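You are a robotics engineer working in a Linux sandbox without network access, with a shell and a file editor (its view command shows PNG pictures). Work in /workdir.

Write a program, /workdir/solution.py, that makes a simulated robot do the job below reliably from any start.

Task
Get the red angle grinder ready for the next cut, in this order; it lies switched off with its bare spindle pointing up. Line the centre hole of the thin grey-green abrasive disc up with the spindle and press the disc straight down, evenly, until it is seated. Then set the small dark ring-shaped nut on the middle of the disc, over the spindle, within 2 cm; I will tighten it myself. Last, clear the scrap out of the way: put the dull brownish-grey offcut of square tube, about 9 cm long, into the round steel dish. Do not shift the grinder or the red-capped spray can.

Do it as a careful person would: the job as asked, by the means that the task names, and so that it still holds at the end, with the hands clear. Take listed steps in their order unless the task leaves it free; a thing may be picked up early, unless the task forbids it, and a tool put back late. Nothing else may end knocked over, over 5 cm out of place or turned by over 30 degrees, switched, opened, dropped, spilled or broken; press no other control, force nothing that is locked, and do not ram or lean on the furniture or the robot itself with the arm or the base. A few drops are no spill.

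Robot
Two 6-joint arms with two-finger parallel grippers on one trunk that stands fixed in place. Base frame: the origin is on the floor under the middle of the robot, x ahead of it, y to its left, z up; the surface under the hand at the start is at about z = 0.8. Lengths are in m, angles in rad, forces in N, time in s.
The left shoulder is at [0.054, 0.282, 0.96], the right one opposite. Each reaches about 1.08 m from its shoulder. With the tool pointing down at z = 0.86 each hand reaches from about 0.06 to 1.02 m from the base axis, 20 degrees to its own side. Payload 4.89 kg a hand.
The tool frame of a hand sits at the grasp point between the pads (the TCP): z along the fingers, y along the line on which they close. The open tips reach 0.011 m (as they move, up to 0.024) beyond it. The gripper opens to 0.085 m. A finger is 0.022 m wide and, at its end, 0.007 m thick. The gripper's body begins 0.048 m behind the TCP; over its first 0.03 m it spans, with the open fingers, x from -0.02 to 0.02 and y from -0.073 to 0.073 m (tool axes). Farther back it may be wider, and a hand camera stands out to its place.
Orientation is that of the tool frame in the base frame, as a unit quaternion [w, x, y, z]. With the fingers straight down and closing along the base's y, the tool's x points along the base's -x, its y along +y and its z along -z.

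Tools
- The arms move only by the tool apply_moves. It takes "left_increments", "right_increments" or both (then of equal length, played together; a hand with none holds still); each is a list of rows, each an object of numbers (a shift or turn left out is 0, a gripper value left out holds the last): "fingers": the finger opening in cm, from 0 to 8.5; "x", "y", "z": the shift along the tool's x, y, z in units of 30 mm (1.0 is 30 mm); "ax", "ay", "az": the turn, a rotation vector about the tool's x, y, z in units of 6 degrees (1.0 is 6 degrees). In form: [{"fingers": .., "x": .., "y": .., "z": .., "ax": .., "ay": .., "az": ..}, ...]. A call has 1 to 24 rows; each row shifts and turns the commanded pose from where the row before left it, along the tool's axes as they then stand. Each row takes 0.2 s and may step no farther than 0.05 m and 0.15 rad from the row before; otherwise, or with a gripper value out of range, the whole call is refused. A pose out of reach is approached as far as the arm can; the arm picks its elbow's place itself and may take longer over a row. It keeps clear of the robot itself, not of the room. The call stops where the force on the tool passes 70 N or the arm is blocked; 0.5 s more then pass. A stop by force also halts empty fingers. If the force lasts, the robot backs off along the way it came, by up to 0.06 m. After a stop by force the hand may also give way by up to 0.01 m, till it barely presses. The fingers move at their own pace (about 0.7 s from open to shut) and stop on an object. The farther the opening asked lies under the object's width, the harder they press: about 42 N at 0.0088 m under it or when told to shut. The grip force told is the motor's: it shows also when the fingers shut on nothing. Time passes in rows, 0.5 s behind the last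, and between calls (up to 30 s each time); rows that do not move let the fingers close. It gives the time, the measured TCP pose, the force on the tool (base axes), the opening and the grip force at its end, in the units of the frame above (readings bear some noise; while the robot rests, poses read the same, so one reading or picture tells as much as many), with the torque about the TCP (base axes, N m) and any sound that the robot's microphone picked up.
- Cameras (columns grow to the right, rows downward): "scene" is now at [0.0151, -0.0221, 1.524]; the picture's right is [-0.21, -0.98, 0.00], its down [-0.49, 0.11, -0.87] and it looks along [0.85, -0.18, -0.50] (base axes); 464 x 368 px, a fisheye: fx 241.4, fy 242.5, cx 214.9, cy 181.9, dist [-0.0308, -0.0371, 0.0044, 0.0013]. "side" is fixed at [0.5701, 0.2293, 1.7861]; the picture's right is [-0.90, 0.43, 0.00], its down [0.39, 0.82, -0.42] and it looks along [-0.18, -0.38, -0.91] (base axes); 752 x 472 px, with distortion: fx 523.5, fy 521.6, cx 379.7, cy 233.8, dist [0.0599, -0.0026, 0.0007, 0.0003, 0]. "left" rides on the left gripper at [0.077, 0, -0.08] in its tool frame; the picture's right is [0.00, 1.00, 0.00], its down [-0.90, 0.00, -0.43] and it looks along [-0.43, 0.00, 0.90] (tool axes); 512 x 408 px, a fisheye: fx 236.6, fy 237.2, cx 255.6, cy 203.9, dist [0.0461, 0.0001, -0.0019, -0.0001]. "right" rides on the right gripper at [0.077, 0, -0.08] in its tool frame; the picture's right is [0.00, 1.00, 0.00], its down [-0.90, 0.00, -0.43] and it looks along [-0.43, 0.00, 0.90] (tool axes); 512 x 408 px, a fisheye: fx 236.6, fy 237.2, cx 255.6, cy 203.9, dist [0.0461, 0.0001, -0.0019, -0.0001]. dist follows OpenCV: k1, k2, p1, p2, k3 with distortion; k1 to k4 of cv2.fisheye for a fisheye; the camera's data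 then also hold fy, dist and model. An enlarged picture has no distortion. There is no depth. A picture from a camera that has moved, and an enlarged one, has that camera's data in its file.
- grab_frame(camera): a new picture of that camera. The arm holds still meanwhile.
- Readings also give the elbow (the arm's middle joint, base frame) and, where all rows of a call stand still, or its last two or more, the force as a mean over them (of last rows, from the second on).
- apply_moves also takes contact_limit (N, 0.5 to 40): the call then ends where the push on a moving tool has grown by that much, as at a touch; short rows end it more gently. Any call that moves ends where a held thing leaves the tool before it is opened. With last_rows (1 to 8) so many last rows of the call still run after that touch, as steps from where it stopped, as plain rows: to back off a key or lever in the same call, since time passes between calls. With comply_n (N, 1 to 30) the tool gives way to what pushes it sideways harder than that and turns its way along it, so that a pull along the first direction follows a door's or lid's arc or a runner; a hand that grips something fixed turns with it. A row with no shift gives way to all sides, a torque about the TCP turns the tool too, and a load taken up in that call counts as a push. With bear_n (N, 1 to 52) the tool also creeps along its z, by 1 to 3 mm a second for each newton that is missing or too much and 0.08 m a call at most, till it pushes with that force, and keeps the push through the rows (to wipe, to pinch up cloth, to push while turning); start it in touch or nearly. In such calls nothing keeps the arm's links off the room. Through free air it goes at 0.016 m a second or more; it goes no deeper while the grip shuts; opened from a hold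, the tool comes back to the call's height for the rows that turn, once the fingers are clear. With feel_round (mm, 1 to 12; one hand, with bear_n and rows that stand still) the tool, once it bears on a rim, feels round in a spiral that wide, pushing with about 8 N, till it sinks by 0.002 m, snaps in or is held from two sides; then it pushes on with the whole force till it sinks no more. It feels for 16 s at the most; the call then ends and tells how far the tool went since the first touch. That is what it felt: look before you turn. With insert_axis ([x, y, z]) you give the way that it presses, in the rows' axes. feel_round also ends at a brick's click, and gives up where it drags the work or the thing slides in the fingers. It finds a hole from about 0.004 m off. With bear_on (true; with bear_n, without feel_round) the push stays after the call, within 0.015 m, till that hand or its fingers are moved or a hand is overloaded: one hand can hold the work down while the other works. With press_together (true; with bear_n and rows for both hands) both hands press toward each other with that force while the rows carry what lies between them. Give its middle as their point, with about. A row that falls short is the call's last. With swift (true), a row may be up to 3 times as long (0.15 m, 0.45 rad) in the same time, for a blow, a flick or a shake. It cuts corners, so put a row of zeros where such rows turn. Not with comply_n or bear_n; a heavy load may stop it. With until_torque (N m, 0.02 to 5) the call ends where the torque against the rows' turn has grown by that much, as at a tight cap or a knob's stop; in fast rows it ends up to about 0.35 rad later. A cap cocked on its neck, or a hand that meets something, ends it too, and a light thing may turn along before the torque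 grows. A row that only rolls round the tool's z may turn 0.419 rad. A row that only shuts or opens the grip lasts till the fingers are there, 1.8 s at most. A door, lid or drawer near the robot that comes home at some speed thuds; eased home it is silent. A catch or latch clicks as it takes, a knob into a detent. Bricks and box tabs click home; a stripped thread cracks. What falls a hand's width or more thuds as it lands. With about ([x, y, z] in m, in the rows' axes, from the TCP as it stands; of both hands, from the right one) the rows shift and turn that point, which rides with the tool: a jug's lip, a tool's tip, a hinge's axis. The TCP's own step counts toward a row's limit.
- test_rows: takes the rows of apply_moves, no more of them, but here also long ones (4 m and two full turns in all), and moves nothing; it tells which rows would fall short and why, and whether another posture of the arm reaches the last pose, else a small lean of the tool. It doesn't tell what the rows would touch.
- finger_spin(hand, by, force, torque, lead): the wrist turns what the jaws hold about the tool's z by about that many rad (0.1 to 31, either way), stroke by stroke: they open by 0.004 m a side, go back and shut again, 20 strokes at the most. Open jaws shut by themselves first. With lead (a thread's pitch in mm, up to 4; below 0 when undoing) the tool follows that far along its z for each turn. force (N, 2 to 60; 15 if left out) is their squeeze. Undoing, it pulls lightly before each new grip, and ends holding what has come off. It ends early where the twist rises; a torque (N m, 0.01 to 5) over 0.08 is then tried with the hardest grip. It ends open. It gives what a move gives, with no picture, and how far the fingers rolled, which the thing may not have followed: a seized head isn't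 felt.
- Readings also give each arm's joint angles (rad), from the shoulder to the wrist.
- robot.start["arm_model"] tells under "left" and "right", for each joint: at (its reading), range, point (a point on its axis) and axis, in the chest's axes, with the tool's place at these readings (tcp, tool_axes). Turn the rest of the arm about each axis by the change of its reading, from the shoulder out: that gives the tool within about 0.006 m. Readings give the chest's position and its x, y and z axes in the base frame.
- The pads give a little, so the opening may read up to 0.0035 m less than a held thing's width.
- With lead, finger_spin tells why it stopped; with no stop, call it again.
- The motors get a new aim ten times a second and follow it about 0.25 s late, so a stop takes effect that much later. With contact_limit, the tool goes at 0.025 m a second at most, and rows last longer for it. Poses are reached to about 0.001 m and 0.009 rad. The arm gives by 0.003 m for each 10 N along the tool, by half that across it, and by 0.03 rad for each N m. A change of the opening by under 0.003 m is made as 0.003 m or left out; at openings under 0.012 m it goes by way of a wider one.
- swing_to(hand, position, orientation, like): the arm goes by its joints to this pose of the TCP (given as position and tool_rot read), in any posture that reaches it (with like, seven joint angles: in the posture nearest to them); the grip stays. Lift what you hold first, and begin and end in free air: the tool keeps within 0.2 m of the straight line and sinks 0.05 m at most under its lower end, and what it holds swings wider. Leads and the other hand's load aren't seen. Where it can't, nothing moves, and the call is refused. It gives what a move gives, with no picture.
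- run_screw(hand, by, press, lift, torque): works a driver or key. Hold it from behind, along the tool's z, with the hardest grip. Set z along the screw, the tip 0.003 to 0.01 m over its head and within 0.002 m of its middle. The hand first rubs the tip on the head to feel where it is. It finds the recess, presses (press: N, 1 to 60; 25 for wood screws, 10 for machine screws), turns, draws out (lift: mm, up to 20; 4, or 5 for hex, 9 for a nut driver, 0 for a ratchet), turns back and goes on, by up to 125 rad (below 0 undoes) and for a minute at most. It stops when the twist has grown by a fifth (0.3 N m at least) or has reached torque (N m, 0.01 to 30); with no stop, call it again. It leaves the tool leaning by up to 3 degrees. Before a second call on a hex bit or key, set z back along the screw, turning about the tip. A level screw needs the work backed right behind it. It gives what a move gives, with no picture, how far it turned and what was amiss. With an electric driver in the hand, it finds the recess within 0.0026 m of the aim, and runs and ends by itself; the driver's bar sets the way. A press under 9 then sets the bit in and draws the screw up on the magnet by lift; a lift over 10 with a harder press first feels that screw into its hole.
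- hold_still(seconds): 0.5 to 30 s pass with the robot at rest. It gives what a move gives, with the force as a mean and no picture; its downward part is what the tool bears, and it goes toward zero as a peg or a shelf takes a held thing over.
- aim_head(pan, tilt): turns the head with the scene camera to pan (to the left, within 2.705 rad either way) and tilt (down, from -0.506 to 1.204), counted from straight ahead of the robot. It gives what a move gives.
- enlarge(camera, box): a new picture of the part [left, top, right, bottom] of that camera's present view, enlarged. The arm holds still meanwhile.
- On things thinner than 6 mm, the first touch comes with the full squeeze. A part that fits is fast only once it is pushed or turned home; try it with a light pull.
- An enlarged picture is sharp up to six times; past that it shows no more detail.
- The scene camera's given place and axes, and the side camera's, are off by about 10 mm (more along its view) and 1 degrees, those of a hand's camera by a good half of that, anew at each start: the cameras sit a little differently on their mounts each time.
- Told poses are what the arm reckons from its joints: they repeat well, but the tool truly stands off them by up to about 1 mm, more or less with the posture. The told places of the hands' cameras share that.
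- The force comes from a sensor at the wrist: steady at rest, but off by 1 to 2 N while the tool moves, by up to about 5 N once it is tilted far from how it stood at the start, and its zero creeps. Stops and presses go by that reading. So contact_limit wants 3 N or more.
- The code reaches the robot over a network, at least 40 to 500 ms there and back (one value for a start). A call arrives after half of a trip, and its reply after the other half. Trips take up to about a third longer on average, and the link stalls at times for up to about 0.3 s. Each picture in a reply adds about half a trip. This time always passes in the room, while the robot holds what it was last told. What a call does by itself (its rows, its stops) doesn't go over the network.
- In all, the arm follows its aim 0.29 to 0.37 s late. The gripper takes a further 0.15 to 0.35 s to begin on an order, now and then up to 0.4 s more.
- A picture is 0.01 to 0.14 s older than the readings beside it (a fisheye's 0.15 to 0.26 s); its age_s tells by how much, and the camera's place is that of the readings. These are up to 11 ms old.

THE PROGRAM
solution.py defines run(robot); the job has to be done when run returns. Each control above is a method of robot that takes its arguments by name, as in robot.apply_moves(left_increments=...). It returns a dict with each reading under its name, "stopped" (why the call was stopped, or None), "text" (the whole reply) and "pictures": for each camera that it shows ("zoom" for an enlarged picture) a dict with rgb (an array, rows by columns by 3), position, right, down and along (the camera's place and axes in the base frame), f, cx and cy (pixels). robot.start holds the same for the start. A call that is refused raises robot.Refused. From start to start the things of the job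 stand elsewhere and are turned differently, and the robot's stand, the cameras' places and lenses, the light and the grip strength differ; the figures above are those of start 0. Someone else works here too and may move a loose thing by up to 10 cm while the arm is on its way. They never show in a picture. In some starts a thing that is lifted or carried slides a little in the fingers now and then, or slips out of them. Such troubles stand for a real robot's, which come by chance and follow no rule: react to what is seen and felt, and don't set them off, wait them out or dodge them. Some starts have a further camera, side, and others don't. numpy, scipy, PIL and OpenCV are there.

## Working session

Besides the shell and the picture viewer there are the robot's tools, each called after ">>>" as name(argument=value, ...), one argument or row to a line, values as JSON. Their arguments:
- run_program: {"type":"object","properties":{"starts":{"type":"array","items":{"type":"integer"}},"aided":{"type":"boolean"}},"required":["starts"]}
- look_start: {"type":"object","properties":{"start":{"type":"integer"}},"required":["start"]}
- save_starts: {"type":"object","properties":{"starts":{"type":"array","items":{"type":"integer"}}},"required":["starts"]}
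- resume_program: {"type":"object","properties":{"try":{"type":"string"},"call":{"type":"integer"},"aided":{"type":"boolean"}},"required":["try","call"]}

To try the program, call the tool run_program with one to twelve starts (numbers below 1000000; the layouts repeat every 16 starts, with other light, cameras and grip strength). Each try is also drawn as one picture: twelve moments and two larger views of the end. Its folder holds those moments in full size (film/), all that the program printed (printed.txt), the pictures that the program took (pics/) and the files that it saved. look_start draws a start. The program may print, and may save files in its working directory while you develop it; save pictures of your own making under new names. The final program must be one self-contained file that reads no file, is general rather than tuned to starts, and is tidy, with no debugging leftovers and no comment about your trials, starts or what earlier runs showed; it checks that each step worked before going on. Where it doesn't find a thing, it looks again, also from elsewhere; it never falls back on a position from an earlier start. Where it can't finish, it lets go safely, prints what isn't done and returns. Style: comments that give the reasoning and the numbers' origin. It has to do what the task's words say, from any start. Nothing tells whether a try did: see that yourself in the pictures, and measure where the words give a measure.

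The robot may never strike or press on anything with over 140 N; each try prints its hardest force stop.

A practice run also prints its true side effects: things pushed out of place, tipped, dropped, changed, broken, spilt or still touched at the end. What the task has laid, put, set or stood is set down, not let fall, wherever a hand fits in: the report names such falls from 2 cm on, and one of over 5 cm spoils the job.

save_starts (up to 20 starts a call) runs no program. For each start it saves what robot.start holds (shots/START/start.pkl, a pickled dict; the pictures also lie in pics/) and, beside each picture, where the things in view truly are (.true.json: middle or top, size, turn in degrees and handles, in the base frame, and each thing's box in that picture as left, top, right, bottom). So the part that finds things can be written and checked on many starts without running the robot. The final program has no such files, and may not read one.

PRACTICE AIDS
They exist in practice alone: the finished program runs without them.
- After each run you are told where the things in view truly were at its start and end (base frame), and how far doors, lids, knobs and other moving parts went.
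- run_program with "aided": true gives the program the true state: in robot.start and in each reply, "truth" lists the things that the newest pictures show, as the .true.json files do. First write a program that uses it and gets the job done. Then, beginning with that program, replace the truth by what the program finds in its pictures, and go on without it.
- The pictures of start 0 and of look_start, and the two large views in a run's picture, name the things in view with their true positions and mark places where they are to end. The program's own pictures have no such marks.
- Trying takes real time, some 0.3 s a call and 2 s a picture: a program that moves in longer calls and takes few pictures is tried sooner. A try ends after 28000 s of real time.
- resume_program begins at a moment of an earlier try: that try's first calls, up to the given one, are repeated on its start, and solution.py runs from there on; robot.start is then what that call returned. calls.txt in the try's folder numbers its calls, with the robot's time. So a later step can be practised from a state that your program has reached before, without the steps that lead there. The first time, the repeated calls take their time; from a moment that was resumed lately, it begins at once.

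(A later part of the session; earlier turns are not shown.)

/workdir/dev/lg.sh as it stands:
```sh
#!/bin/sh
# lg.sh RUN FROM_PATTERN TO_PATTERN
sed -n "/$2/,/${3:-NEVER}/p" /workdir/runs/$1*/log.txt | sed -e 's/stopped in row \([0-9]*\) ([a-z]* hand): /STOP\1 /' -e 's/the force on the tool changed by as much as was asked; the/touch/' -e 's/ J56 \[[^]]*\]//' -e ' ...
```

>>> run_program(
  starts=[0,2,3,4],
  aided=true,
)

```text
start 0: the program ran to its end; ended at 782 s after 510 calls; force stops 0; side effects: disc nut tipped; disc nut was dropped, not set down; knurled flange nut was let fall 8 cm into its place; picture: runs/028_start0/film.png
truly, at the start (base frame, m): grinder spindle middle [0.492, 0.175, 0.875], turned to -0.0 degrees (shut 0.0, open 360.0); knurled flange nut middle [0.55, 0.04, 0.804], turned 90.0 degrees; spare abrasive disc middle [0.67, -0.1, 1.0], turned 90.0 degrees; dull tube offcut middle [0.4, -0.014, 0.81], turned 90.0 degrees; steel parts dish middle [0.371, -0.288, 0.821], turned -87.0 degrees; lid middle [0.67, -0.1, 0.973], turned 90.0 degrees; marked wedge middle [0.665, 0.319, 0.838], turned 152.0 degrees; spindle lock button middle [0.524, 0.173, 0.842], slid to -0.0 (shut 0.0, open 0.004); welded chair frame middle [0.726, 0.276, 0.813], turned 138.0 degrees; tape measure middle [0.521, -0.218, 0.818], turned 113.0 degrees; spray can middle [0.67, -0.1, 0.889], turned 90.0 degrees; tape hook middle [0.568, -0.244, 0.818], slid to -0.0 (shut 0.0, open 1.0); grinder switch middle [0.394, 0.213, 0.83], slid to 0.0 (shut 0.0, open 0.013); angle grinder middle [0.371, 0.181, 0.834], turned -3.0 degrees; earth clamp middle [0.727, -0.385, 0.909], turned 96.0 degrees; earth clamp lever middle [0.733, -0.433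, 0.926], turned to -0.3 degrees (shut -4.0, open 36.0)
truly, at the end (base frame, m): grinder spindle middle [0.492, 0.175, 0.875], turned to 2.5 degrees (shut 0.0, open 360.0); knurled flange nut middle [0.54, 0.171, 0.804], turned 68.0 degrees; spare abrasive disc middle [0.492, 0.175, 0.877], turned 127.0 degrees; dull tube offcut middle [0.4, -0.014, 0.81], turned 90.0 degrees; steel parts dish middle [0.371, -0.288, 0.821], turned -87.0 degrees; lid middle [0.67, -0.1, 0.973], turned 90.0 degrees; spindle lock button middle [0.524, 0.173, 0.842], slid to -0.0 (shut 0.0, open 0.004); tape lock middle [0.529, -0.253, 0.818], slid to 0.0 (shut 0.0, open 0.012); tape hook middle [0.568, -0.244, 0.818], slid to -0.0 (shut 0.0, open 1.0); earth clamp middle [0.727, -0.385, 0.909], turned 96.0 degrees; tape measure middle [0.521, -0.218, 0.818], turned 113.0 degrees; marked wedge middle [0.665, 0.319, 0.838], turned 152.0 degrees; earth clamp lever middle [0.733, -0.433, 0.926], turned to -0.3 degrees (shut -4.0, open 36.0); grinder switch middle [0.394, 0.213, 0.83], slid to -0.0 (shut 0.0, open 0.013); angle grinder middle [0.371, 0.181, 0.834], turned -3.0 degrees; spray can middle [0.67, -0.1, 0.889], turned 90.0 degrees
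truly, parts that move: grinder spindle turns from 0 (shut) to 360 (open) degrees: -0 at the start, -0 to 2.5 on the way, 2.5 at the end; spindle lock button slides from 0 (shut) to 4 (open) mm: -0 at the start, -0 to -0 on the way, -0 at the end; tape hook slides from 0 (shut) to 1000 (open) mm: -0 at the start, -0 to -0 on the way, -0 at the end; grinder switch slides from 0 (shut) to 13 (open) mm: 0 at the start, 0 to 0 on the way, -0 at the end; earth clamp lever turns from -4 (shut) to 36 (open) degrees: -0.3 at the start, -0.3 to -0.3 on the way, -0.3 at the end; tape lock slides from 0 (shut) to 12 (open) mm: 0 at the start, 0 to 0 on the way, 0 at the end; mains switch turns from 0 (shut) to 90 (open) degrees: 90 at the start, 90 to 90 on the way, 90 at the end; long tube tail turns from -30 (shut) to 90 (open) degrees: -0 at the start, -0 to -0 on the way, -0 at the end
INJ r 0.069 d -3 dz 0.020 TRUE [0.517, 0.113, 0.804] 0
INJ r 0.030 d 109 dz 0.020 TRUE [0.514, 0.197, 0.881] 1
Trying again: the fingers met something beside the nut.
Trying again: the fingers met something beside the nut.
INJ r 0.059 d -6 dz 0.020 TRUE [0.54, 0.171, 0.804] 180
Trying again: the left hand did not get where it should (None).
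Trying again: the left hand did not get where it should (None).
Trying again: the left hand did not get where it should (None).
Trying again: the left hand did not get where it should (None).
Trying again: the left hand did not get where it should (None).
Trying again: the left hand did not get where it should (None).
Trying again: the left hand did not get where it should (None).
Trying again: the left hand did not get where it should (None).
Trying again: the left hand did not get where it should (None).
Giving up: it went wrong time after time. Not done: setting the nut on the disc, putting the offcut into the dish.

start 2: the program ran to its end; ended at 541 s after 309 calls; force stops 0; side effects: none; picture: runs/028_start2/film.png
truly, at the start (base frame, m): grinder spindle middle [0.542, 0.175, 0.875], turned to -0.0 degrees (shut 0.0, open 360.0); knurled flange nut middle [0.6, 0.04, 0.804], turned 90.0 degrees; spare abrasive disc middle [0.72, -0.1, 1.0], turned 90.0 degrees; dull tube offcut middle [0.45, -0.014, 0.81], turned 90.0 degrees; steel parts dish middle [0.43, -0.2, 0.821], turned 90.0 degrees; lid middle [0.72, -0.1, 0.973], turned 90.0 degrees; tape measure middle [0.571, -0.218, 0.818], turned 113.0 degrees; tape lock middle [0.579, -0.253, 0.818], slid to 0.0 (shut 0.0, open 0.012); spray can middle [0.72, -0.1, 0.889], turned 90.0 degrees; earth clamp middle [0.777, -0.385, 0.909], turned 96.0 degrees; earth clamp lever middle [0.783, -0.433, 0.926], turned to -0.3 degrees (shut -4.0, open 36.0); wrist strap middle [0.544, -0.106, 0.803]; angle grinder middle [0.421, 0.181, 0.834], turned -3.0 degrees; grinder switch middle [0.444, 0.213, 0.83], slid to 0.0 (shut 0.0, open 0.013)
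truly, at the end (base frame, m): grinder spindle middle [0.542, 0.172, 0.875], turned to -3.2 degrees (shut 0.0, open 360.0); knurled flange nut middle [0.542, 0.172, 0.882], turned 15.0 degrees; spare abrasive disc middle [0.542, 0.172, 0.877], turned 130.0 degrees; dull tube offcut middle [0.45, -0.014, 0.81], turned 90.0 degrees; steel parts dish middle [0.43, -0.2, 0.821], turned 90.0 degrees; grinder switch middle [0.444, 0.212, 0.832], slid to 0.0 (shut 0.0, open 0.013); tape lock middle [0.579, -0.253, 0.818], slid to 0.0 (shut 0.0, open 0.012); tape measure middle [0.571, -0.218, 0.818], turned 113.0 degrees; lid middle [0.72, -0.1, 0.973], turned 90.0 degrees; angle grinder middle [0.421, 0.179, 0.834], turned -3.0 degrees; tape hook middle [0.618, -0.244, 0.818], slid to -0.0 (shut 0.0, open 1.0); marked wedge middle [0.715, 0.319, 0.838], turned 152.0 degrees; earth clamp middle [0.777, -0.385, 0.909], turned 96.0 degrees; earth clamp lever middle [0.783, -0.433, 0.926], turned to -0.3 degrees (shut -4.0, open 36.0); combination square middle [0.466, -0.46, 0.809], turned 164.0 degrees; rule lock nut middle [0.474, -0.487, 0.812], turned to 0.0 degrees (shut 0.0, open 120.0)
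truly, parts that move: grinder spindle turns from 0 (shut) to 360 (open) degrees: -0 at the start, -3.5 to 0.5 on the way, -3.2 at the end; tape lock slides from 0 (shut) to 12 (open) mm: 0 at the start, 0 to 0 on the way, 0 at the end; earth clamp lever turns from -4 (shut) to 36 (open) degrees: -0.3 at the start, -0.3 to -0.3 on the way, -0.3 at the end; grinder switch slides from 0 (shut) to 13 (open) mm: 0 at the start, 0 to 0 on the way, 0 at the end; spindle lock button slides from 0 (shut) to 4 (open) mm: -0 at the start, -0 to -0 on the way, -0 at the end; tape hook slides from 0 (shut) to 1000 (open) mm: -0 at the start, -0 to -0 on the way, -0 at the end; mains switch turns from 0 (shut) to 90 (open) degrees: 90 at the start, 90 to 90 on the way, 90 at the end; long tube tail turns from -30 (shut) to 90 (open) degrees: -0 at the start, -0 to -0 on the way, -0 at the end
Trying again: the nut is not where it was.
INJ r 0.058 d 2 dz 0.020 TRUE [0.487, -0.033, 0.804] 0
INJ r 0.030 d -100 dz 0.020 TRUE [0.518, 0.192, 0.881] 1
INJ r 0.055 d 1 dz 0.020 TRUE [0.529, 0.094, 0.804] 0
INJ r 0.015 d -111 dz 0.020 TRUE [0.526, 0.183, 0.887] 21
Trying again: the fingers met something beside the nut.
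The disc is seated, the nut lies loose on it, and the offcut is in the dish.

start 3: the program ran to its end; ended at 674 s after 348 calls; force stops 0; side effects: none; picture: runs/028_start3/film.png
truly, at the start (base frame, m): grinder spindle middle [0.492, 0.175, 0.875], turned to -0.0 degrees (shut 0.0, open 360.0); knurled flange nut middle [0.55, 0.04, 0.804], turned 90.0 degrees; spare abrasive disc middle [0.67, -0.1, 1.0], turned 90.0 degrees; dull tube offcut middle [0.4, -0.014, 0.81], turned 90.0 degrees; steel parts dish middle [0.38, -0.2, 0.821], turned 90.0 degrees; lid middle [0.67, -0.1, 0.973], turned 90.0 degrees; spray can middle [0.67, -0.1, 0.889], turned 90.0 degrees; spindle lock button middle [0.524, 0.173, 0.842], slid to -0.0 (shut 0.0, open 0.004); tape measure middle [0.521, -0.218, 0.818], turned 113.0 degrees; angle grinder middle [0.371, 0.181, 0.834], turned -3.0 degrees; grinder switch middle [0.394, 0.213, 0.83], slid to 0.0 (shut 0.0, open 0.013); wrist strap middle [0.494, -0.106, 0.803]; marked wedge middle [0.665, 0.319, 0.838], turned 152.0 degrees; earth clamp middle [0.727, -0.385, 0.909], turned 96.0 degrees; earth clamp lever middle [0.733, -0.433, 0.926], turned to -0.3 degrees (shut -4.0, open 36.0); welded chair frame middle [0.726, 0.276, 0.813], turned 138.0 degrees
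truly, at the end (base frame, m): grinder spindle middle [0.492, 0.173, 0.875], turned to -59.4 degrees (shut 0.0, open 360.0); knurled flange nut middle [0.492, 0.173, 0.882], turned -20.0 degrees; spare abrasive disc middle [0.492, 0.173, 0.877], turned 71.0 degrees; dull tube offcut middle [0.4, -0.014, 0.81], turned 90.0 degrees; steel parts dish middle [0.38, -0.2, 0.821], turned 90.0 degrees; lid middle [0.669, -0.099, 0.973], turned 90.0 degrees; spindle lock button middle [0.524, 0.172, 0.842], slid to -0.0 (shut 0.0, open 0.004); tape lock middle [0.529, -0.253, 0.818], slid to 0.0 (shut 0.0, open 0.012); earth clamp middle [0.727, -0.385, 0.909], turned 96.0 degrees; tape hook middle [0.568, -0.244, 0.818], slid to -0.0 (shut 0.0, open 1.0); tape measure middle [0.521, -0.218, 0.818], turned 113.0 degrees; marked wedge middle [0.665, 0.319, 0.838], turned 152.0 degrees; earth clamp lever middle [0.733, -0.433, 0.926], turned to -0.3 degrees (shut -4.0, open 36.0); grinder switch middle [0.394, 0.212, 0.832], slid to -0.0 (shut 0.0, open 0.013); angle grinder middle [0.371, 0.179, 0.834], turned -2.0 degrees; spray can middle [0.669, -0.099, 0.889], turned 90.0 degrees
truly, parts that move: grinder spindle turns from 0 (shut) to 360 (open) degrees: -0 at the start, -59.4 to -0 on the way, -59.4 at the end; spindle lock button slides from 0 (shut) to 4 (open) mm: -0 at the start, -0 to -0 on the way, -0 at the end; grinder switch slides from 0 (shut) to 13 (open) mm: 0 at the start, 0 to 0 on the way, -0 at the end; earth clamp lever turns from -4 (shut) to 36 (open) degrees: -0.3 at the start, -0.3 to -0.3 on the way, -0.3 at the end; tape lock slides from 0 (shut) to 12 (open) mm: 0 at the start, 0 to 0 on the way, 0 at the end; tape hook slides from 0 (shut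) to 1000 (open) mm: -0 at the start, -0 to -0 on the way, -0 at the end; rule lock nut turns from 0 (shut) to 120 (open) degrees: 0 at the start, 0 to 0 on the way, 0 at the end; mains switch turns from 0 (shut) to 90 (open) degrees: 90 at the start, 90 to 90 on the way, 90 at the end
INJ r 0.069 d 5 dz 0.020 TRUE [0.527, 0.117, 0.804] 0
INJ r 0.041 d -169 dz 0.020 TRUE [0.469, 0.214, 0.881] 1
INJ r 0.058 d 7 dz 0.020 TRUE [0.569, 0.028, 0.804] 0
INJ r 0.019 d -165 dz 0.020 TRUE [0.487, 0.176, 0.89] 36
Trying again: the nut is not where it was.
The disc is seated, the nut lies loose on it, and the offcut is in the dish.

start 4: the program ran to its end; ended at 691 s after 395 calls; force stops 0; side effects: none; picture: runs/028_start4/film.png
truly, at the start (base frame, m): grinder spindle middle [0.443, 0.176, 0.874], turned to -0.0 degrees (shut 0.0, open 360.0); knurled flange nut middle [0.5, 0.04, 0.804], turned 90.0 degrees; spare abrasive disc middle [0.62, -0.1, 1.0], turned 90.0 degrees; dull tube offcut middle [0.35, -0.014, 0.81], turned 90.0 degrees; steel parts dish middle [0.33, -0.2, 0.821], turned 90.0 degrees; earth clamp middle [0.677, -0.385, 0.909], turned 96.0 degrees; earth clamp lever middle [0.683, -0.432, 0.926], turned to -0.3 degrees (shut -4.0, open 36.0); lid middle [0.62, -0.1, 0.973], turned 90.0 degrees; spindle lock button middle [0.474, 0.173, 0.842], slid to -0.0 (shut 0.0, open 0.004); spray can middle [0.62, -0.1, 0.889], turned 90.0 degrees; marked wedge middle [0.615, 0.32, 0.838], turned 152.0 degrees; tape hook middle [0.518, -0.244, 0.818], slid to -0.0 (shut 0.0, open 1.0); tape lock middle [0.479, -0.252, 0.818], slid to 0.0 (shut 0.0, open 0.012); rusty angle iron middle [0.702, -0.475, 0.825], turned -174.0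 degrees; tape measure middle [0.471, -0.218, 0.818], turned 113.0 degrees; welded chair frame middle [0.676, 0.276, 0.813], turned 138.0 degrees
truly, at the end (base frame, m): grinder spindle middle [0.444, 0.173, 0.875], turned to -56.6 degrees (shut 0.0, open 360.0); knurled flange nut middle [0.444, 0.173, 0.882], turned -175.0 degrees; spare abrasive disc middle [0.444, 0.173, 0.877], turned 75.0 degrees; dull tube offcut middle [0.35, -0.014, 0.81], turned 90.0 degrees; steel parts dish middle [0.33, -0.2, 0.821], turned 90.0 degrees; lid middle [0.62, -0.1, 0.973], turned 90.0 degrees; earth clamp middle [0.675, -0.385, 0.903], turned 96.0 degrees; earth clamp lever middle [0.68, -0.433, 0.92], turned to -0.3 degrees (shut -4.0, open 36.0); marked wedge middle [0.615, 0.32, 0.838], turned 152.0 degrees; tape hook middle [0.518, -0.244, 0.818], slid to -0.0 (shut 0.0, open 1.0); tape lock middle [0.479, -0.252, 0.818], slid to 0.0 (shut 0.0, open 0.012); tape measure middle [0.471, -0.218, 0.818], turned 113.0 degrees; spray can middle [0.62, -0.1, 0.889], turned 90.0 degrees; grinder switch middle [0.346, 0.213, 0.832], slid to 0.0 (shut 0.0, open 0.013); angle grinder middle [0.323, 0.18, 0.834], turned -3.0 degrees; welded chair frame middle [0.676, 0.276, 0.813], turned 138.0 degrees
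truly, parts that move: grinder spindle turns from 0 (shut) to 360 (open) degrees: -0 at the start, -56.6 to 0.3 on the way, -56.6 at the end; earth clamp lever turns from -4 (shut) to 36 (open) degrees: -0.3 at the start, -0.3 to -0.3 on the way, -0.3 at the end; spindle lock button slides from 0 (shut) to 4 (open) mm: -0 at the start, -0 to -0 on the way, -0 at the end; tape hook slides from 0 (shut) to 1000 (open) mm: -0 at the start, -0 to -0 on the way, -0 at the end; tape lock slides from 0 (shut) to 12 (open) mm: 0 at the start, 0 to 0 on the way, 0 at the end; grinder switch slides from 0 (shut) to 13 (open) mm: 0 at the start, 0 to 0 on the way, 0 at the end; mains switch turns from 0 (shut) to 90 (open) degrees: 90 at the start, 90 to 90 on the way, 90 at the end; long tube tail turns from -30 (shut) to 90 (open) degrees: -0 at the start, -0 to -0 on the way, -0 at the end
INJ r 0.057 d -1 dz 0.020 TRUE [0.463, 0.127, 0.804] 0
INJ r 0.031 d 8 dz 0.020 TRUE [0.462, 0.145, 0.881] 2
Trying again: the fingers met something beside the nut.
Trying again: the fingers met something beside the nut.
Trying again: the fingers met something beside the nut.
INJ r 0.056 d -5 dz 0.020 TRUE [0.492, 0.084, 0.804] 180
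INJ r 0.007 d 31 dz 0.020 TRUE [0.475, 0.162, 0.881] 2
Trying again: the fingers met something beside the nut.
Trying again: the fingers met something beside the nut.
Trying again: the fingers met something beside the nut.
The disc is seated, the nut lies loose on it, and the offcut is in the dish.
```

```bash
cd /workdir; sh dev/lg.sh 028_start0 'INJ r 0.030' 'INJ r 0.059' | grep -v -e withdraw -e 'rise:' -e close_views | head -50; echo; sh dev/lg.sh 028_start0 'INJ r 0.059' | head -40
```

```text
INJ r 0.030 d 109 dz 0.020 TRUE [0.514 0.197 0.881] 1 hub [0.4933 0.1763 0.8778]
!! TROUBLE _start_nut2:1137 injected
#144 260.6 travel:677 L n22 [0.5204 0.2997 1.1148] F [-0.1 0.4 0.8] op 0.0465 
#145 261.9 park:685 R n3 [0.52 -0.3001 1.115] F [3.7 1.4 0.8] op 0.0161 
#146 264.4 travel:677 L n9 [0.5695 0.2471 0.978] F [-0.7 0.5 0.5] op 0.0465 
#148 266.9 travel:677 L n8 [0.5708 0.107 0.9787] F [0.1 0.6 0.5] op 0.0465 
#150 268.9 travel:677 L n6 [0.5709 0.177 0.9786] F [0.1 0.8 0.8] op 0.0465 
 PIN nut_on_disc:854 disc [44 45 46] -> [0.4932 0.1766 0.8778] 0 [0.82] 0.81 TRUE [0.492 0.175 0.877] 1
 NOD [0.5153 0.1988 0.8864] hub [0.4932 0.1766 0.8778] [0.65 0.2 0.17] TRUE [0.514 0.197 0.881] 1
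#152 270.4 pick:726 L n1 [0.5709 0.177 0.9786] F [-0.3 0.5 0.8] op 0.0465 
#153 273.1 travel:677 L n10 [0.5154 0.1985 1.003] F [0.3 0.0 -0.1] op 0.0465 
 PIN pick:730 nut [47] -> [0.5158 0.1983 0.8864] -6 [0.66] 0.98 TRUE [0.514 0.197 0.881] 1
#155 275.2 pick:731 L n6 [0.5149 0.1984 0.9302] F [0.0 0.1 0.3] op 0.0465 
 PIN pick:730 nut [48] -> [0.5155 0.1982 0.8864] -11 [0.61] 0.98 TRUE [0.514 0.197 0.881] 1
#157 276.7 pick:731 L n3 [0.5155 0.1982 0.9185] F [0.0 0.5 0.1] op 0.0465 
#158 279.5 pick:733 L n15 [0.5157 0.1983 0.9102] F [-0.9 0.9 1.6] op 0.0465 cl3 STOP11 touch 
!! TROUBLE pick:738 the fingers met something beside the nut
#161 285.3 travel:677 L n10 [0.5196 0.3006 1.1151] F [-0.6 0.3 0.6] op 0.0465 
#162 286.6 park:685 R n3 [0.5197 -0.2999 1.1149] F [4.1 1.6 0.6] op 0.0161 
#163 289.1 travel:677 L n9 [0.5705 0.2471 0.9785] F [-0.1 0.7 0.5] op 0.0465 
#165 291.6 travel:677 L n8 [0.5699 0.1065 0.978] F [-0.7 0.4 0.5] op 0.0465 
#167 293.6 travel:677 L n6 [0.5707 0.1769 0.9789] F [-0.8 0.2 0.2] op 0.0465 
 PIN nut_on_disc:854 disc [49 50 51] -> [0.4933 0.1767 0.8778] 0 [0.81] 0.7 TRUE [0.492 0.175 0.877] 1
 NOD [0.5153 0.1988 0.8865] hub [0.4933 0.1767 0.8778] [0.66 0.21 0.18] TRUE [0.514 0.197 0.881] 1
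#169 295.0 pick:726 L n1 [0.5707 0.1768 0.9789] F [-0.8 0.1 0.5] op 0.0465 
#170 297.7 travel:677 L n10 [0.5159 0.199 1.0028] F [-0.3 0.3 0.6] op 0.0465 
 PIN pick:730 nut [52] -> [0.5159 0.1985 0.8865] 5 [0.66] 0.97 TRUE [0.514 0.197 0.881] 1
#172 299.8 pick:731 L n6 [0.5149 0.199 0.9301] F [-0.3 0.4 0.3] op 0.0465 
 PIN pick:730 nut [53] -> [0.5155 0.1983 0.8865] -1 [0.61] 0.97 TRUE [0.514 0.197 0.881] 1
#174 301.3 pick:731 L n3 [0.5158 0.1978 0.9191] F [-0.3 0.5 1.1] op 0.0465 
#175 304.4 pick:733 L n16 [0.5162 0.1976 0.9101] F [-0.6 1.1 1.3] op 0.0465 cl3 STOP12 touch 
!! TROUBLE pick:738 the fingers met something beside the nut
#178 310.2 travel:677 L n10 [0.5201 0.3002 1.1148] F [-0.8 0.5 0.4] op 0.0465 
#179 311.5 park:685 R n3 [0.5202 -0.3001 1.1152] F [3.9 1.9 0.8] op 0.0161 
#180 314.1 travel:677 L n9 [0.571 0.2468 0.9781] F [-0.1 0.2 0.3] op 0.0465 
#182 316.6 travel:677 L n8 [0.5696 0.1072 0.9793] F [-0.4 0.6 0.0] op 0.0465 
#184 318.6 travel:677 L n6 [0.571 0.177 0.9785] F [-0.8 0.1 -0.1] op 0.0465 
 PIN nut_on_disc:854 disc [54 55 56] -> [0.4932 0.1764 0.8778] 0 [0.82] 0.81 TRUE [0.492 0.175 0.877] 1
 NOD [0.5154 0.1988 0.8859] hub [0.4932 0.1764 0.8778] [0.66 0.21 0.17] TRUE [0.514 0.197 0.881] 1
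#186 320.1 pick:726 L n1 [0.571 0.1769 0.9785] F [-0.7 0.2 0.6] op 0.0465 
#187 322.0 travel:677 L n6 [0.5156 0.1989 1.0026] F [-0.3 0.6 0.3] op 0.0465 
 PIN pick:730 nut [57] -> [0.5156 0.1991 0.8859] -5 [0.63] 0.94 TRUE [0.514 0.197 0.881] 1
#189 324.1 pick:731 L n6 [0.5155 0.1988 0.9297] F [-0.5 0.0 -0.1] op 0.0465 
 PIN pick:730 nut [58] -> [0.5153 0.1989 0.8859] -10 [0.63] 0.96 TRUE [0.514 0.197 0.881] 1
#191 325.6 pick:731 L n3 [0.5148 0.1991 0.9179] F [-0.1 -0.1 0.5] op 0.0465 
#192 329.3 pick:733 L n15 [0.5149 0.1991 0.9029] F [-0.2 0.2 0.6] op 0.0465 cl3 
#193 330.6 pick:745 L n3 [0.5156 0.1988 0.9029] F [-0.5 0.5 0.8] op 0.0465 
#194 332.5 pick:746 L n1 [0.5156 0.1988 0.903] F [-0.5 0.5 3.1] op 0.0319 
#195 337.3 travel:677 L n20 [0.5106 0.1199 0.9317] F [-0.3 0.8 0.2] op 0.0319 
#196 338.6 _start_nut2:1132 L n1 [0.5106 0.1199 0.9317] F [-0.3 0.6 0.2] op 0.0465 

INJ r 0.059 d -6 dz 0.020 TRUE [0.54 0.171 0.804] 180 hub [0.4932 0.1764 0.8778]
!! TROUBLE _start_nut2:1137 injected
#200 343.4 withdraw:999 L n1 [0.5097 0.1201 1.0117] F [0.0 0.4 0.9] op 0.0465 
#201 344.9 rise:667 L n4 [0.5104 0.1199 1.0856] F [-0.3 0.7 0.5] op 0.0465 
#202 350.0 travel:677 L n22 [0.5192 0.2998 1.1144] F [-0.3 0.0 0.2] op 0.0465 
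#203 351.4 park:685 R n3 [0.52 -0.3 1.1152] F [3.7 1.7 0.8] op 0.0161 
#204 353.9 travel:677 L n9 [0.5696 0.2476 0.9786] F [-0.1 0.1 0.5] op 0.0465 
#206 356.3 travel:677 L n8 [0.5697 0.1065 0.9782] F [-0.2 0.7 0.2] op 0.0465 
#208 358.4 travel:677 L n6 [0.5707 0.1767 0.9781] F [-0.6 0.2 0.2] op 0.0465 
 PIN nut_on_disc:854 disc [60 61 62] -> [0.4933 0.1764 0.8778] 0 [0.82] 0.83 TRUE [0.492 0.175 0.877] 1
 NOD None hub [0.4933 0.1764 0.8778] [0.21 0.16 0.14] TRUE [0.54 0.171 0.804] 180
#210 360.5 rise:667 L n5 [0.5704 0.1769 1.0847] F [-0.4 0.1 0.4] op 0.0465 
#211 362.2 seek:636 L n4 [0.5615 0.1265 1.1001] F [0.0 0.8 0.3] op 0.0465 
#213 364.1 seek:636 L n5 [0.6523 0.0662 1.0979] F [-0.7 0.4 0.2] op 0.0465 
#215 365.9 seek:636 L n5 [0.5617 0.0058 1.1004] F [-0.5 0.3 0.4] op 0.0465 
 FIND nut [63 64 65] -> None None [0.29 0.28 0.26] 0.83 TRUE [0.54 0.171 0.804] 180
#217 368.2 seek:636 L n6 [0.4496 0.0607 1.0993] F [0.2 0.0 0.1] op 0.0465 
#219 370.1 seek:636 L n5 [0.54 -0.0012 1.0996] F [-0.1 0.5 0.1] op 0.0465 
#221 371.9 seek:636 L n5 [0.4502 -0.0601 1.0997] F [-0.4 0.6 0.9] op 0.0465 
 FIND nut [66 67 68] -> None None [0.29 0.27 0.23] 0.83 TRUE [0.54 0.171 0.804] 180
#223 374.9 seek:636 L n9 [0.6897 0.0615 1.0986] F [-0.6 0.6 0.9] op 0.0465 
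#225 376.9 seek:636 L n5 [0.7796 -0.0003 1.099] F [-0.1 0.1 0.5] op 0.0465 
#227 378.8 seek:636 L n5 [0.6899 -0.06 1.1] F [0.1 0.9 0.6] op 0.0465 
 FIND nut [69 70 71] -> [0.5417 0.1726 0.8071] 7 [0.81 0.3 0.26] 0.48 TRUE [0.54 0.171 0.804] 180
#229 380.0 pick:726 L n1 [0.69 -0.0599 1.0998] F [0.2 0.9 0.2] op 0.0465 
#230 385.4 travel:677 L n24 [0.5877 0.1567 1.1001] F [-0.4 0.4 -0.3] op 0.0465 
#231 387.3 travel:677 L n6 [0.5877 0.1565 0.9533] F [-0.3 0.4 0.6] op 0.0465 
!! TROUBLE travel:677 the left hand did not get where it should (None)
#232 388.2 withdraw:999 L n1 [0.5876 0.1565 0.9534] F [-0.2 0.3 0.4] op 0.0465 
#233 390.1 rise:667 L n6 [0.5873 0.1566 1.085] F [-0.1 0.5 -0.1] op 0.0465 
#234 395.6 travel:677 L n24 [0.5196 0.2999 1.1149] F [-0.3 -0.1 -0.5] op 0.0465 
#235 396.7 travel:677 L n2 [0.5196 0.2999 1.1149] F [-0.3 0.0 -0.2] op 0.0465 
#236 398.0 park:685 R n3 [0.5197 -0.2998 1.1148] F [3.9 1.7 0.7] op 0.0161 
#237 400.6 travel:677 L n9 [0.5699 0.2466 0.9783] F [-0.8 -0.3 0.9] op 0.0465 
#239 403.0 travel:677 L n8 [0.5701 0.1068 0.9785] F [-0.4 0.1 0.4] op 0.0465 
#241 405.1 travel:677 L n6 [0.5699 0.1773 0.9792] F [-0.6 -0.2 0.1] op 0.0465 
 PIN nut_on_disc:854 disc [72 73 74] -> [0.4933 0.1765 0.8778] 0 [0.82] 0.68 TRUE [0.492 0.175 0.877] 1
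 NOD None hub [0.4933 0.1765 0.8778] [0.21 0.16 0.14] TRUE [0.54 0.171 0.804] 180
#243 407.2 rise:667 L n5 [0.5697 0.1766 1.0849] F [-0.7 0.5 0.5] op 0.0465 
#244 408.8 seek:636 L n4 [0.5724 0.2327 1.0994] F [-0.4 0.1 0.5] op 0.0465 
```

```bash
cd /workdir; sh dev/lg.sh 028_start3 'INJ r 0.019' | grep -v -e withdraw -e 'rise:' | head -48; grep -A1 -e 'cl3\|contact_limit' runs/028_start4/log.txt | grep -B1 TROUBLE | cut -c1-110; grep NOD runs/028_start[24]/log.txt
```

```text
INJ r 0.019 d -165 dz 0.020 TRUE [0.487 0.176 0.89] 36 hub [0.4921 0.176 0.8775]
!! TROUBLE _start_nut2:1137 injected
#201 372.6 travel:677 L n22 [0.5196 0.2999 1.1147] F [0.2 -0.5 0.6] op 0.0456 
#202 374.0 park:685 R n3 [0.52 -0.3 1.115] F [1.5 1.7 1.4] op 0.0159 
#203 376.6 travel:677 L n9 [0.5683 0.2473 0.9794] F [0.6 0.5 0.2] op 0.0456 
#205 379.3 travel:677 L n8 [0.5688 0.1066 0.9788] F [0.3 0.2 0.2] op 0.0456 
#207 381.7 travel:677 L n6 [0.569 0.1765 0.9796] F [0.5 -0.7 0.2] op 0.0456 
 PIN nut_on_disc:854 disc [59 60 61] -> [0.4922 0.1759 0.8775] 0 [0.8] 0.81 TRUE [0.492 0.175 0.877] 1
 NOD [0.4861 0.1763 0.8934] hub [0.4922 0.1759 0.8775] [0.43 0.17 0.17] TRUE [0.487 0.176 0.89] 36
#209 383.5 pick:726 L n1 [0.569 0.1765 0.9796] F [0.3 -0.6 0.0] op 0.0456 
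#210 385.9 travel:677 L n8 [0.4864 0.1758 1.0098] F [0.7 -0.3 -0.2] op 0.0456 
 PIN pick:730 nut [62] -> [0.4854 0.1764 0.8934] -9 [0.52] 0.7 TRUE [0.487 0.176 0.89] 36
#212 388.3 pick:731 L n6 [0.4853 0.1766 0.9371] F [0.0 -0.4 0.0] op 0.0456 
 PIN pick:730 nut [63] -> [0.4842 0.1766 0.8934] -8 [0.34] 0.66 TRUE [0.487 0.176 0.89] 36
#214 390.0 pick:731 L n3 [0.4844 0.1771 0.9257] F [0.8 0.3 0.4] op 0.0456 
#215 394.1 pick:733 L n16 [0.4847 0.1769 0.9095] F [-0.5 0.2 0.1] op 0.0456 cl3 
#216 395.5 pick:745 L n3 [0.4841 0.1762 0.9098] F [0.4 -0.2 0.6] op 0.0456 
#217 397.1 pick:746 L n1 [0.4841 0.1762 0.9098] F [0.4 -0.2 0.9] op 0.0316 
#218 402.4 travel:677 L n22 [0.4693 0.1955 0.9328] F [0.9 -0.6 -0.7] op 0.0316 
#219 404.3 brake:879 R n1 [0.5199 -0.3 1.1151] F [1.7 2.1 1.9] op 0.0 
#220 408.5 brake:882 R n16 [0.462 0.0533 0.9111] F [0.7 1.8 1.3] op 0.0 
#221 411.5 brake:883 R n11 [0.4759 0.1123 0.8979] F [1.0 1.4 1.5] op 0.0 
#222 413.9 brake:884 R n16 [0.4763 0.1121 0.8914] F [0.2 1.6 1.9] op 0.0 cl3 STOP9 touch 
#223 415.6 brake:886 R n4 [0.4763 0.1117 0.891] F [0.1 0.3 4.1] op 0.0 {'bear_n': 4.0 'bear_on': 1} RF 4.1 0.891
#224 417.2 start_nut:899 L n4 [0.456 0.1798 0.9325] F [0.5 -0.3 -0.3] op 0.0316 
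#226 419.3 start_nut:899 L n5 [0.482 0.2108 0.9322] F [-1.1 -0.8 0.1] op 0.0316 
 PIN start_nut:901 disc [64 65] -> [0.4914 0.1751 0.8779] 0 [0.7] 0.62 TRUE [0.492 0.175 0.877] 1
#228 421.7 start_nut:903 L n6 [0.4922 0.1755 0.9166] F [0.5 -0.3 0.4] op 0.0316 
 PIN start_nut:906 nut [66] -> [0.4904 0.1769 0.9003] -2 [0.23] 0.49 TRUE [0.49 0.177 0.898] 29
#230 423.7 start_nut:907 L n4 [0.493 0.174 0.9157] F [2.3 0.6 1.9] op 0.0316 
#231 425.2 start_nut:908 L n8 [0.493 0.1735 0.9154] F [1.4 -0.1 0.5] op 0.0316 cl3 STOP4 touch c 
#232 429.8 start_nut:909 L n18 [0.4932 0.1734 0.9129] F [0.0 -1.2 4.2] op 0.0316 {'bear_n': 4.9} RF 4.3 0.8909
!! TROUBLE start_nut:910 the nut is not where it was
 PIN start_nut:910 nut [67] -> None None [0.22] 0.49 TRUE [0.49 0.172 0.895] 15
#235 437.9 travel:677 L n24 [0.5202 0.2998 1.1147] F [0.3 -0.2 -0.8] op 0.0316 
#238 446.0 park:685 R n12 [0.521 -0.2996 1.1143] F [1.0 2.6 1.5] op 0.0 
#239 451.6 put_back:755 L n24 [0.5493 0.0412 0.8988] F [0.9 -0.4 -0.2] op 0.0316 
#240 453.5 put_back:755 L n5 [0.5494 0.0411 0.8428] F [0.1 -0.5 -0.4] op 0.0316 
#241 456.4 put_back:756 L n11 [0.5492 0.0411 0.8255] F [0.9 -0.1 0.4] op 0.0316 cl3 STOP11 touch 
#242 457.8 put_back:757 L n1 [0.5491 0.0411 0.8256] F [0.7 -0.3 0.9] op 0.0448 
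#243 461.3 travel:677 L n13 [0.5688 0.2462 0.98] F [0.3 -1.1 -0.1] op 0.0448 
#245 464.0 travel:677 L n8 [0.5691 0.1065 0.98] F [0.8 0.5 -0.2] op 0.0448 
#247 466.3 travel:677 L n6 [0.5697 0.1762 0.9789] F [0.8 -0.5 0.4] op 0.0448 
 PIN nut_on_disc:854 disc [68 69 70] -> [0.4919 0.1736 0.8775] 0 [0.81] 0.55 TRUE [0.492 0.172 0.877] 2
 NOD None hub [0.4919 0.1736 0.8775] [0.21 0.15 0.14] TRUE [0.553 0.041 0.804] 0
#250 470.5 seek:636 L n5 [0.5981 0.0887 1.0992] F [0.7 0.2 -0.4] op 0.0448 
#252 472.7 seek:636 L n5 [0.6892 0.0293 1.1001] F [0.5 -0.4 0.5] op 0.0448 
#254 474.8 seek:636 L n5 [0.598 -0.0314 1.0997] F [1.1 0.2 0.0] op 0.0448 
#156 276.8 pick:733 L n16 [0.4628, 0.1462, 0.9105] F [0.8, 0.4, 1.4] op 0.0461 J56 [1.573, 0.846] {'contact_li
!! TROUBLE pick:738 the fingers met something beside the nut
--
#173 301.3 pick:733 L n15 [0.4631, 0.1463, 0.9106] F [1.3, 0.4, 1.3] op 0.0461 J56 [1.564, 0.84] {'contact_lim
!! TROUBLE pick:738 the fingers met something beside the nut
--
#190 325.6 pick:733 L n14 [0.4622, 0.1466, 0.9106] F [1.5, 0.8, 1.0] op 0.0461 J56 [1.571, 0.84] {'contact_lim
!! TROUBLE pick:738 the fingers met something beside the nut
--
#262 442.5 pick:733 L n15 [0.4748, 0.1633, 0.9106] F [1.7, 0.4, 0.4] op 0.0464 J56 [1.574, 1.33] {'contact_lim
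!! TROUBLE pick:738 the fingers met something beside the nut
--
#279 468.1 pick:733 L n15 [0.4751, 0.1631, 0.9106] F [0.6, 0.4, 0.6] op 0.0464 J56 [1.576, 1.332] {'contact_li
!! TROUBLE pick:738 the fingers met something beside the nut
--
#296 494.0 pick:733 L n15 [0.4751, 0.1629, 0.9105] F [1.0, 0.2, 0.4] op 0.0464 J56 [1.571, 1.321] {'contact_li
!! TROUBLE pick:738 the fingers met something beside the nut
runs/028_start2/log.txt:  NOD None hub [0.542  0.1762 0.8778] [0.21 0.19 0.16] TRUE [0.487, -0.033, 0.804] 0
runs/028_start2/log.txt:  NOD [0.5176 0.1926 0.885 ] hub [0.5419 0.1762 0.8778] [0.64 0.19 0.16] TRUE [0.518, 0.192, 0.881] 1
runs/028_start2/log.txt:  NOD None hub [0.5419 0.1731 0.8778] [0.2  0.16 0.13] TRUE [0.529, 0.094, 0.804] 0
runs/028_start2/log.txt:  NOD [0.5244 0.1847 0.8903] hub [0.5418 0.173  0.8778] [0.47 0.13 0.13] TRUE [0.525, 0.183, 0.887] 21
runs/028_start2/log.txt:  NOD [0.5242 0.1846 0.8902] hub [0.5418 0.1731 0.8778] [0.47 0.13 0.13] TRUE [0.525, 0.183, 0.887] 21
runs/028_start2/log.txt:  NOD [0.542  0.1731 0.886 ] hub [0.5421 0.1734 0.8778] [0.63 0.19 0.18] TRUE [0.542, 0.172, 0.882] 2
runs/028_start4/log.txt:  NOD None hub [0.4449 0.1768 0.8781] [0.2  0.16 0.13] TRUE [0.463, 0.127, 0.804] 0
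runs/028_start4/log.txt:  NOD [0.4625 0.1462 0.8857] hub [0.4449 0.1736 0.8781] [0.69 0.2  0.16] TRUE [0.462, 0.145, 0.881] 2
runs/028_start4/log.txt:  NOD [0.4626 0.1461 0.8856] hub [0.4448 0.1735 0.8781] [0.69 0.19 0.15] TRUE [0.462, 0.145, 0.881] 2
runs/028_start4/log.txt:  NOD [0.4627 0.1463 0.8853] hub [0.445  0.1739 0.8781] [0.69 0.2  0.16] TRUE [0.462, 0.145, 0.881] 2
runs/028_start4/log.txt:  NOD [0.4626 0.1463 0.8855] hub [0.4451 0.1742 0.8781] [0.7  0.19 0.16] TRUE [0.462, 0.145, 0.881] 2
runs/028_start4/log.txt:  NOD None hub [0.4448 0.1733 0.8781] [0.2  0.15 0.13] TRUE [0.492, 0.084, 0.804] 180
runs/028_start4/log.txt:  NOD [0.4751 0.1634 0.8853] hub [0.4449 0.1739 0.8781] [0.66 0.18 0.18] TRUE [0.475, 0.162, 0.881] 2
runs/028_start4/log.txt:  NOD [0.4752 0.1631 0.8852] hub [0.445  0.1736 0.8781] [0.67 0.19 0.19] TRUE [0.475, 0.162, 0.881] 2
runs/028_start4/log.txt:  NOD [0.4751 0.1631 0.8855] hub [0.4449 0.1735 0.8781] [0.67 0.19 0.18] TRUE [0.475, 0.162, 0.881] 2
runs/028_start4/log.txt:  NOD [0.475  0.163  0.8855] hub [0.445  0.1735 0.8781] [0.67 0.19 0.18] TRUE [0.475, 0.162, 0.881] 2
runs/028_start4/log.txt:  NOD [0.4449 0.1743 0.8866] hub [0.4451 0.1747 0.8781] [0.61 0.2  0.16] TRUE [0.444, 0.173, 0.882] 2
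```

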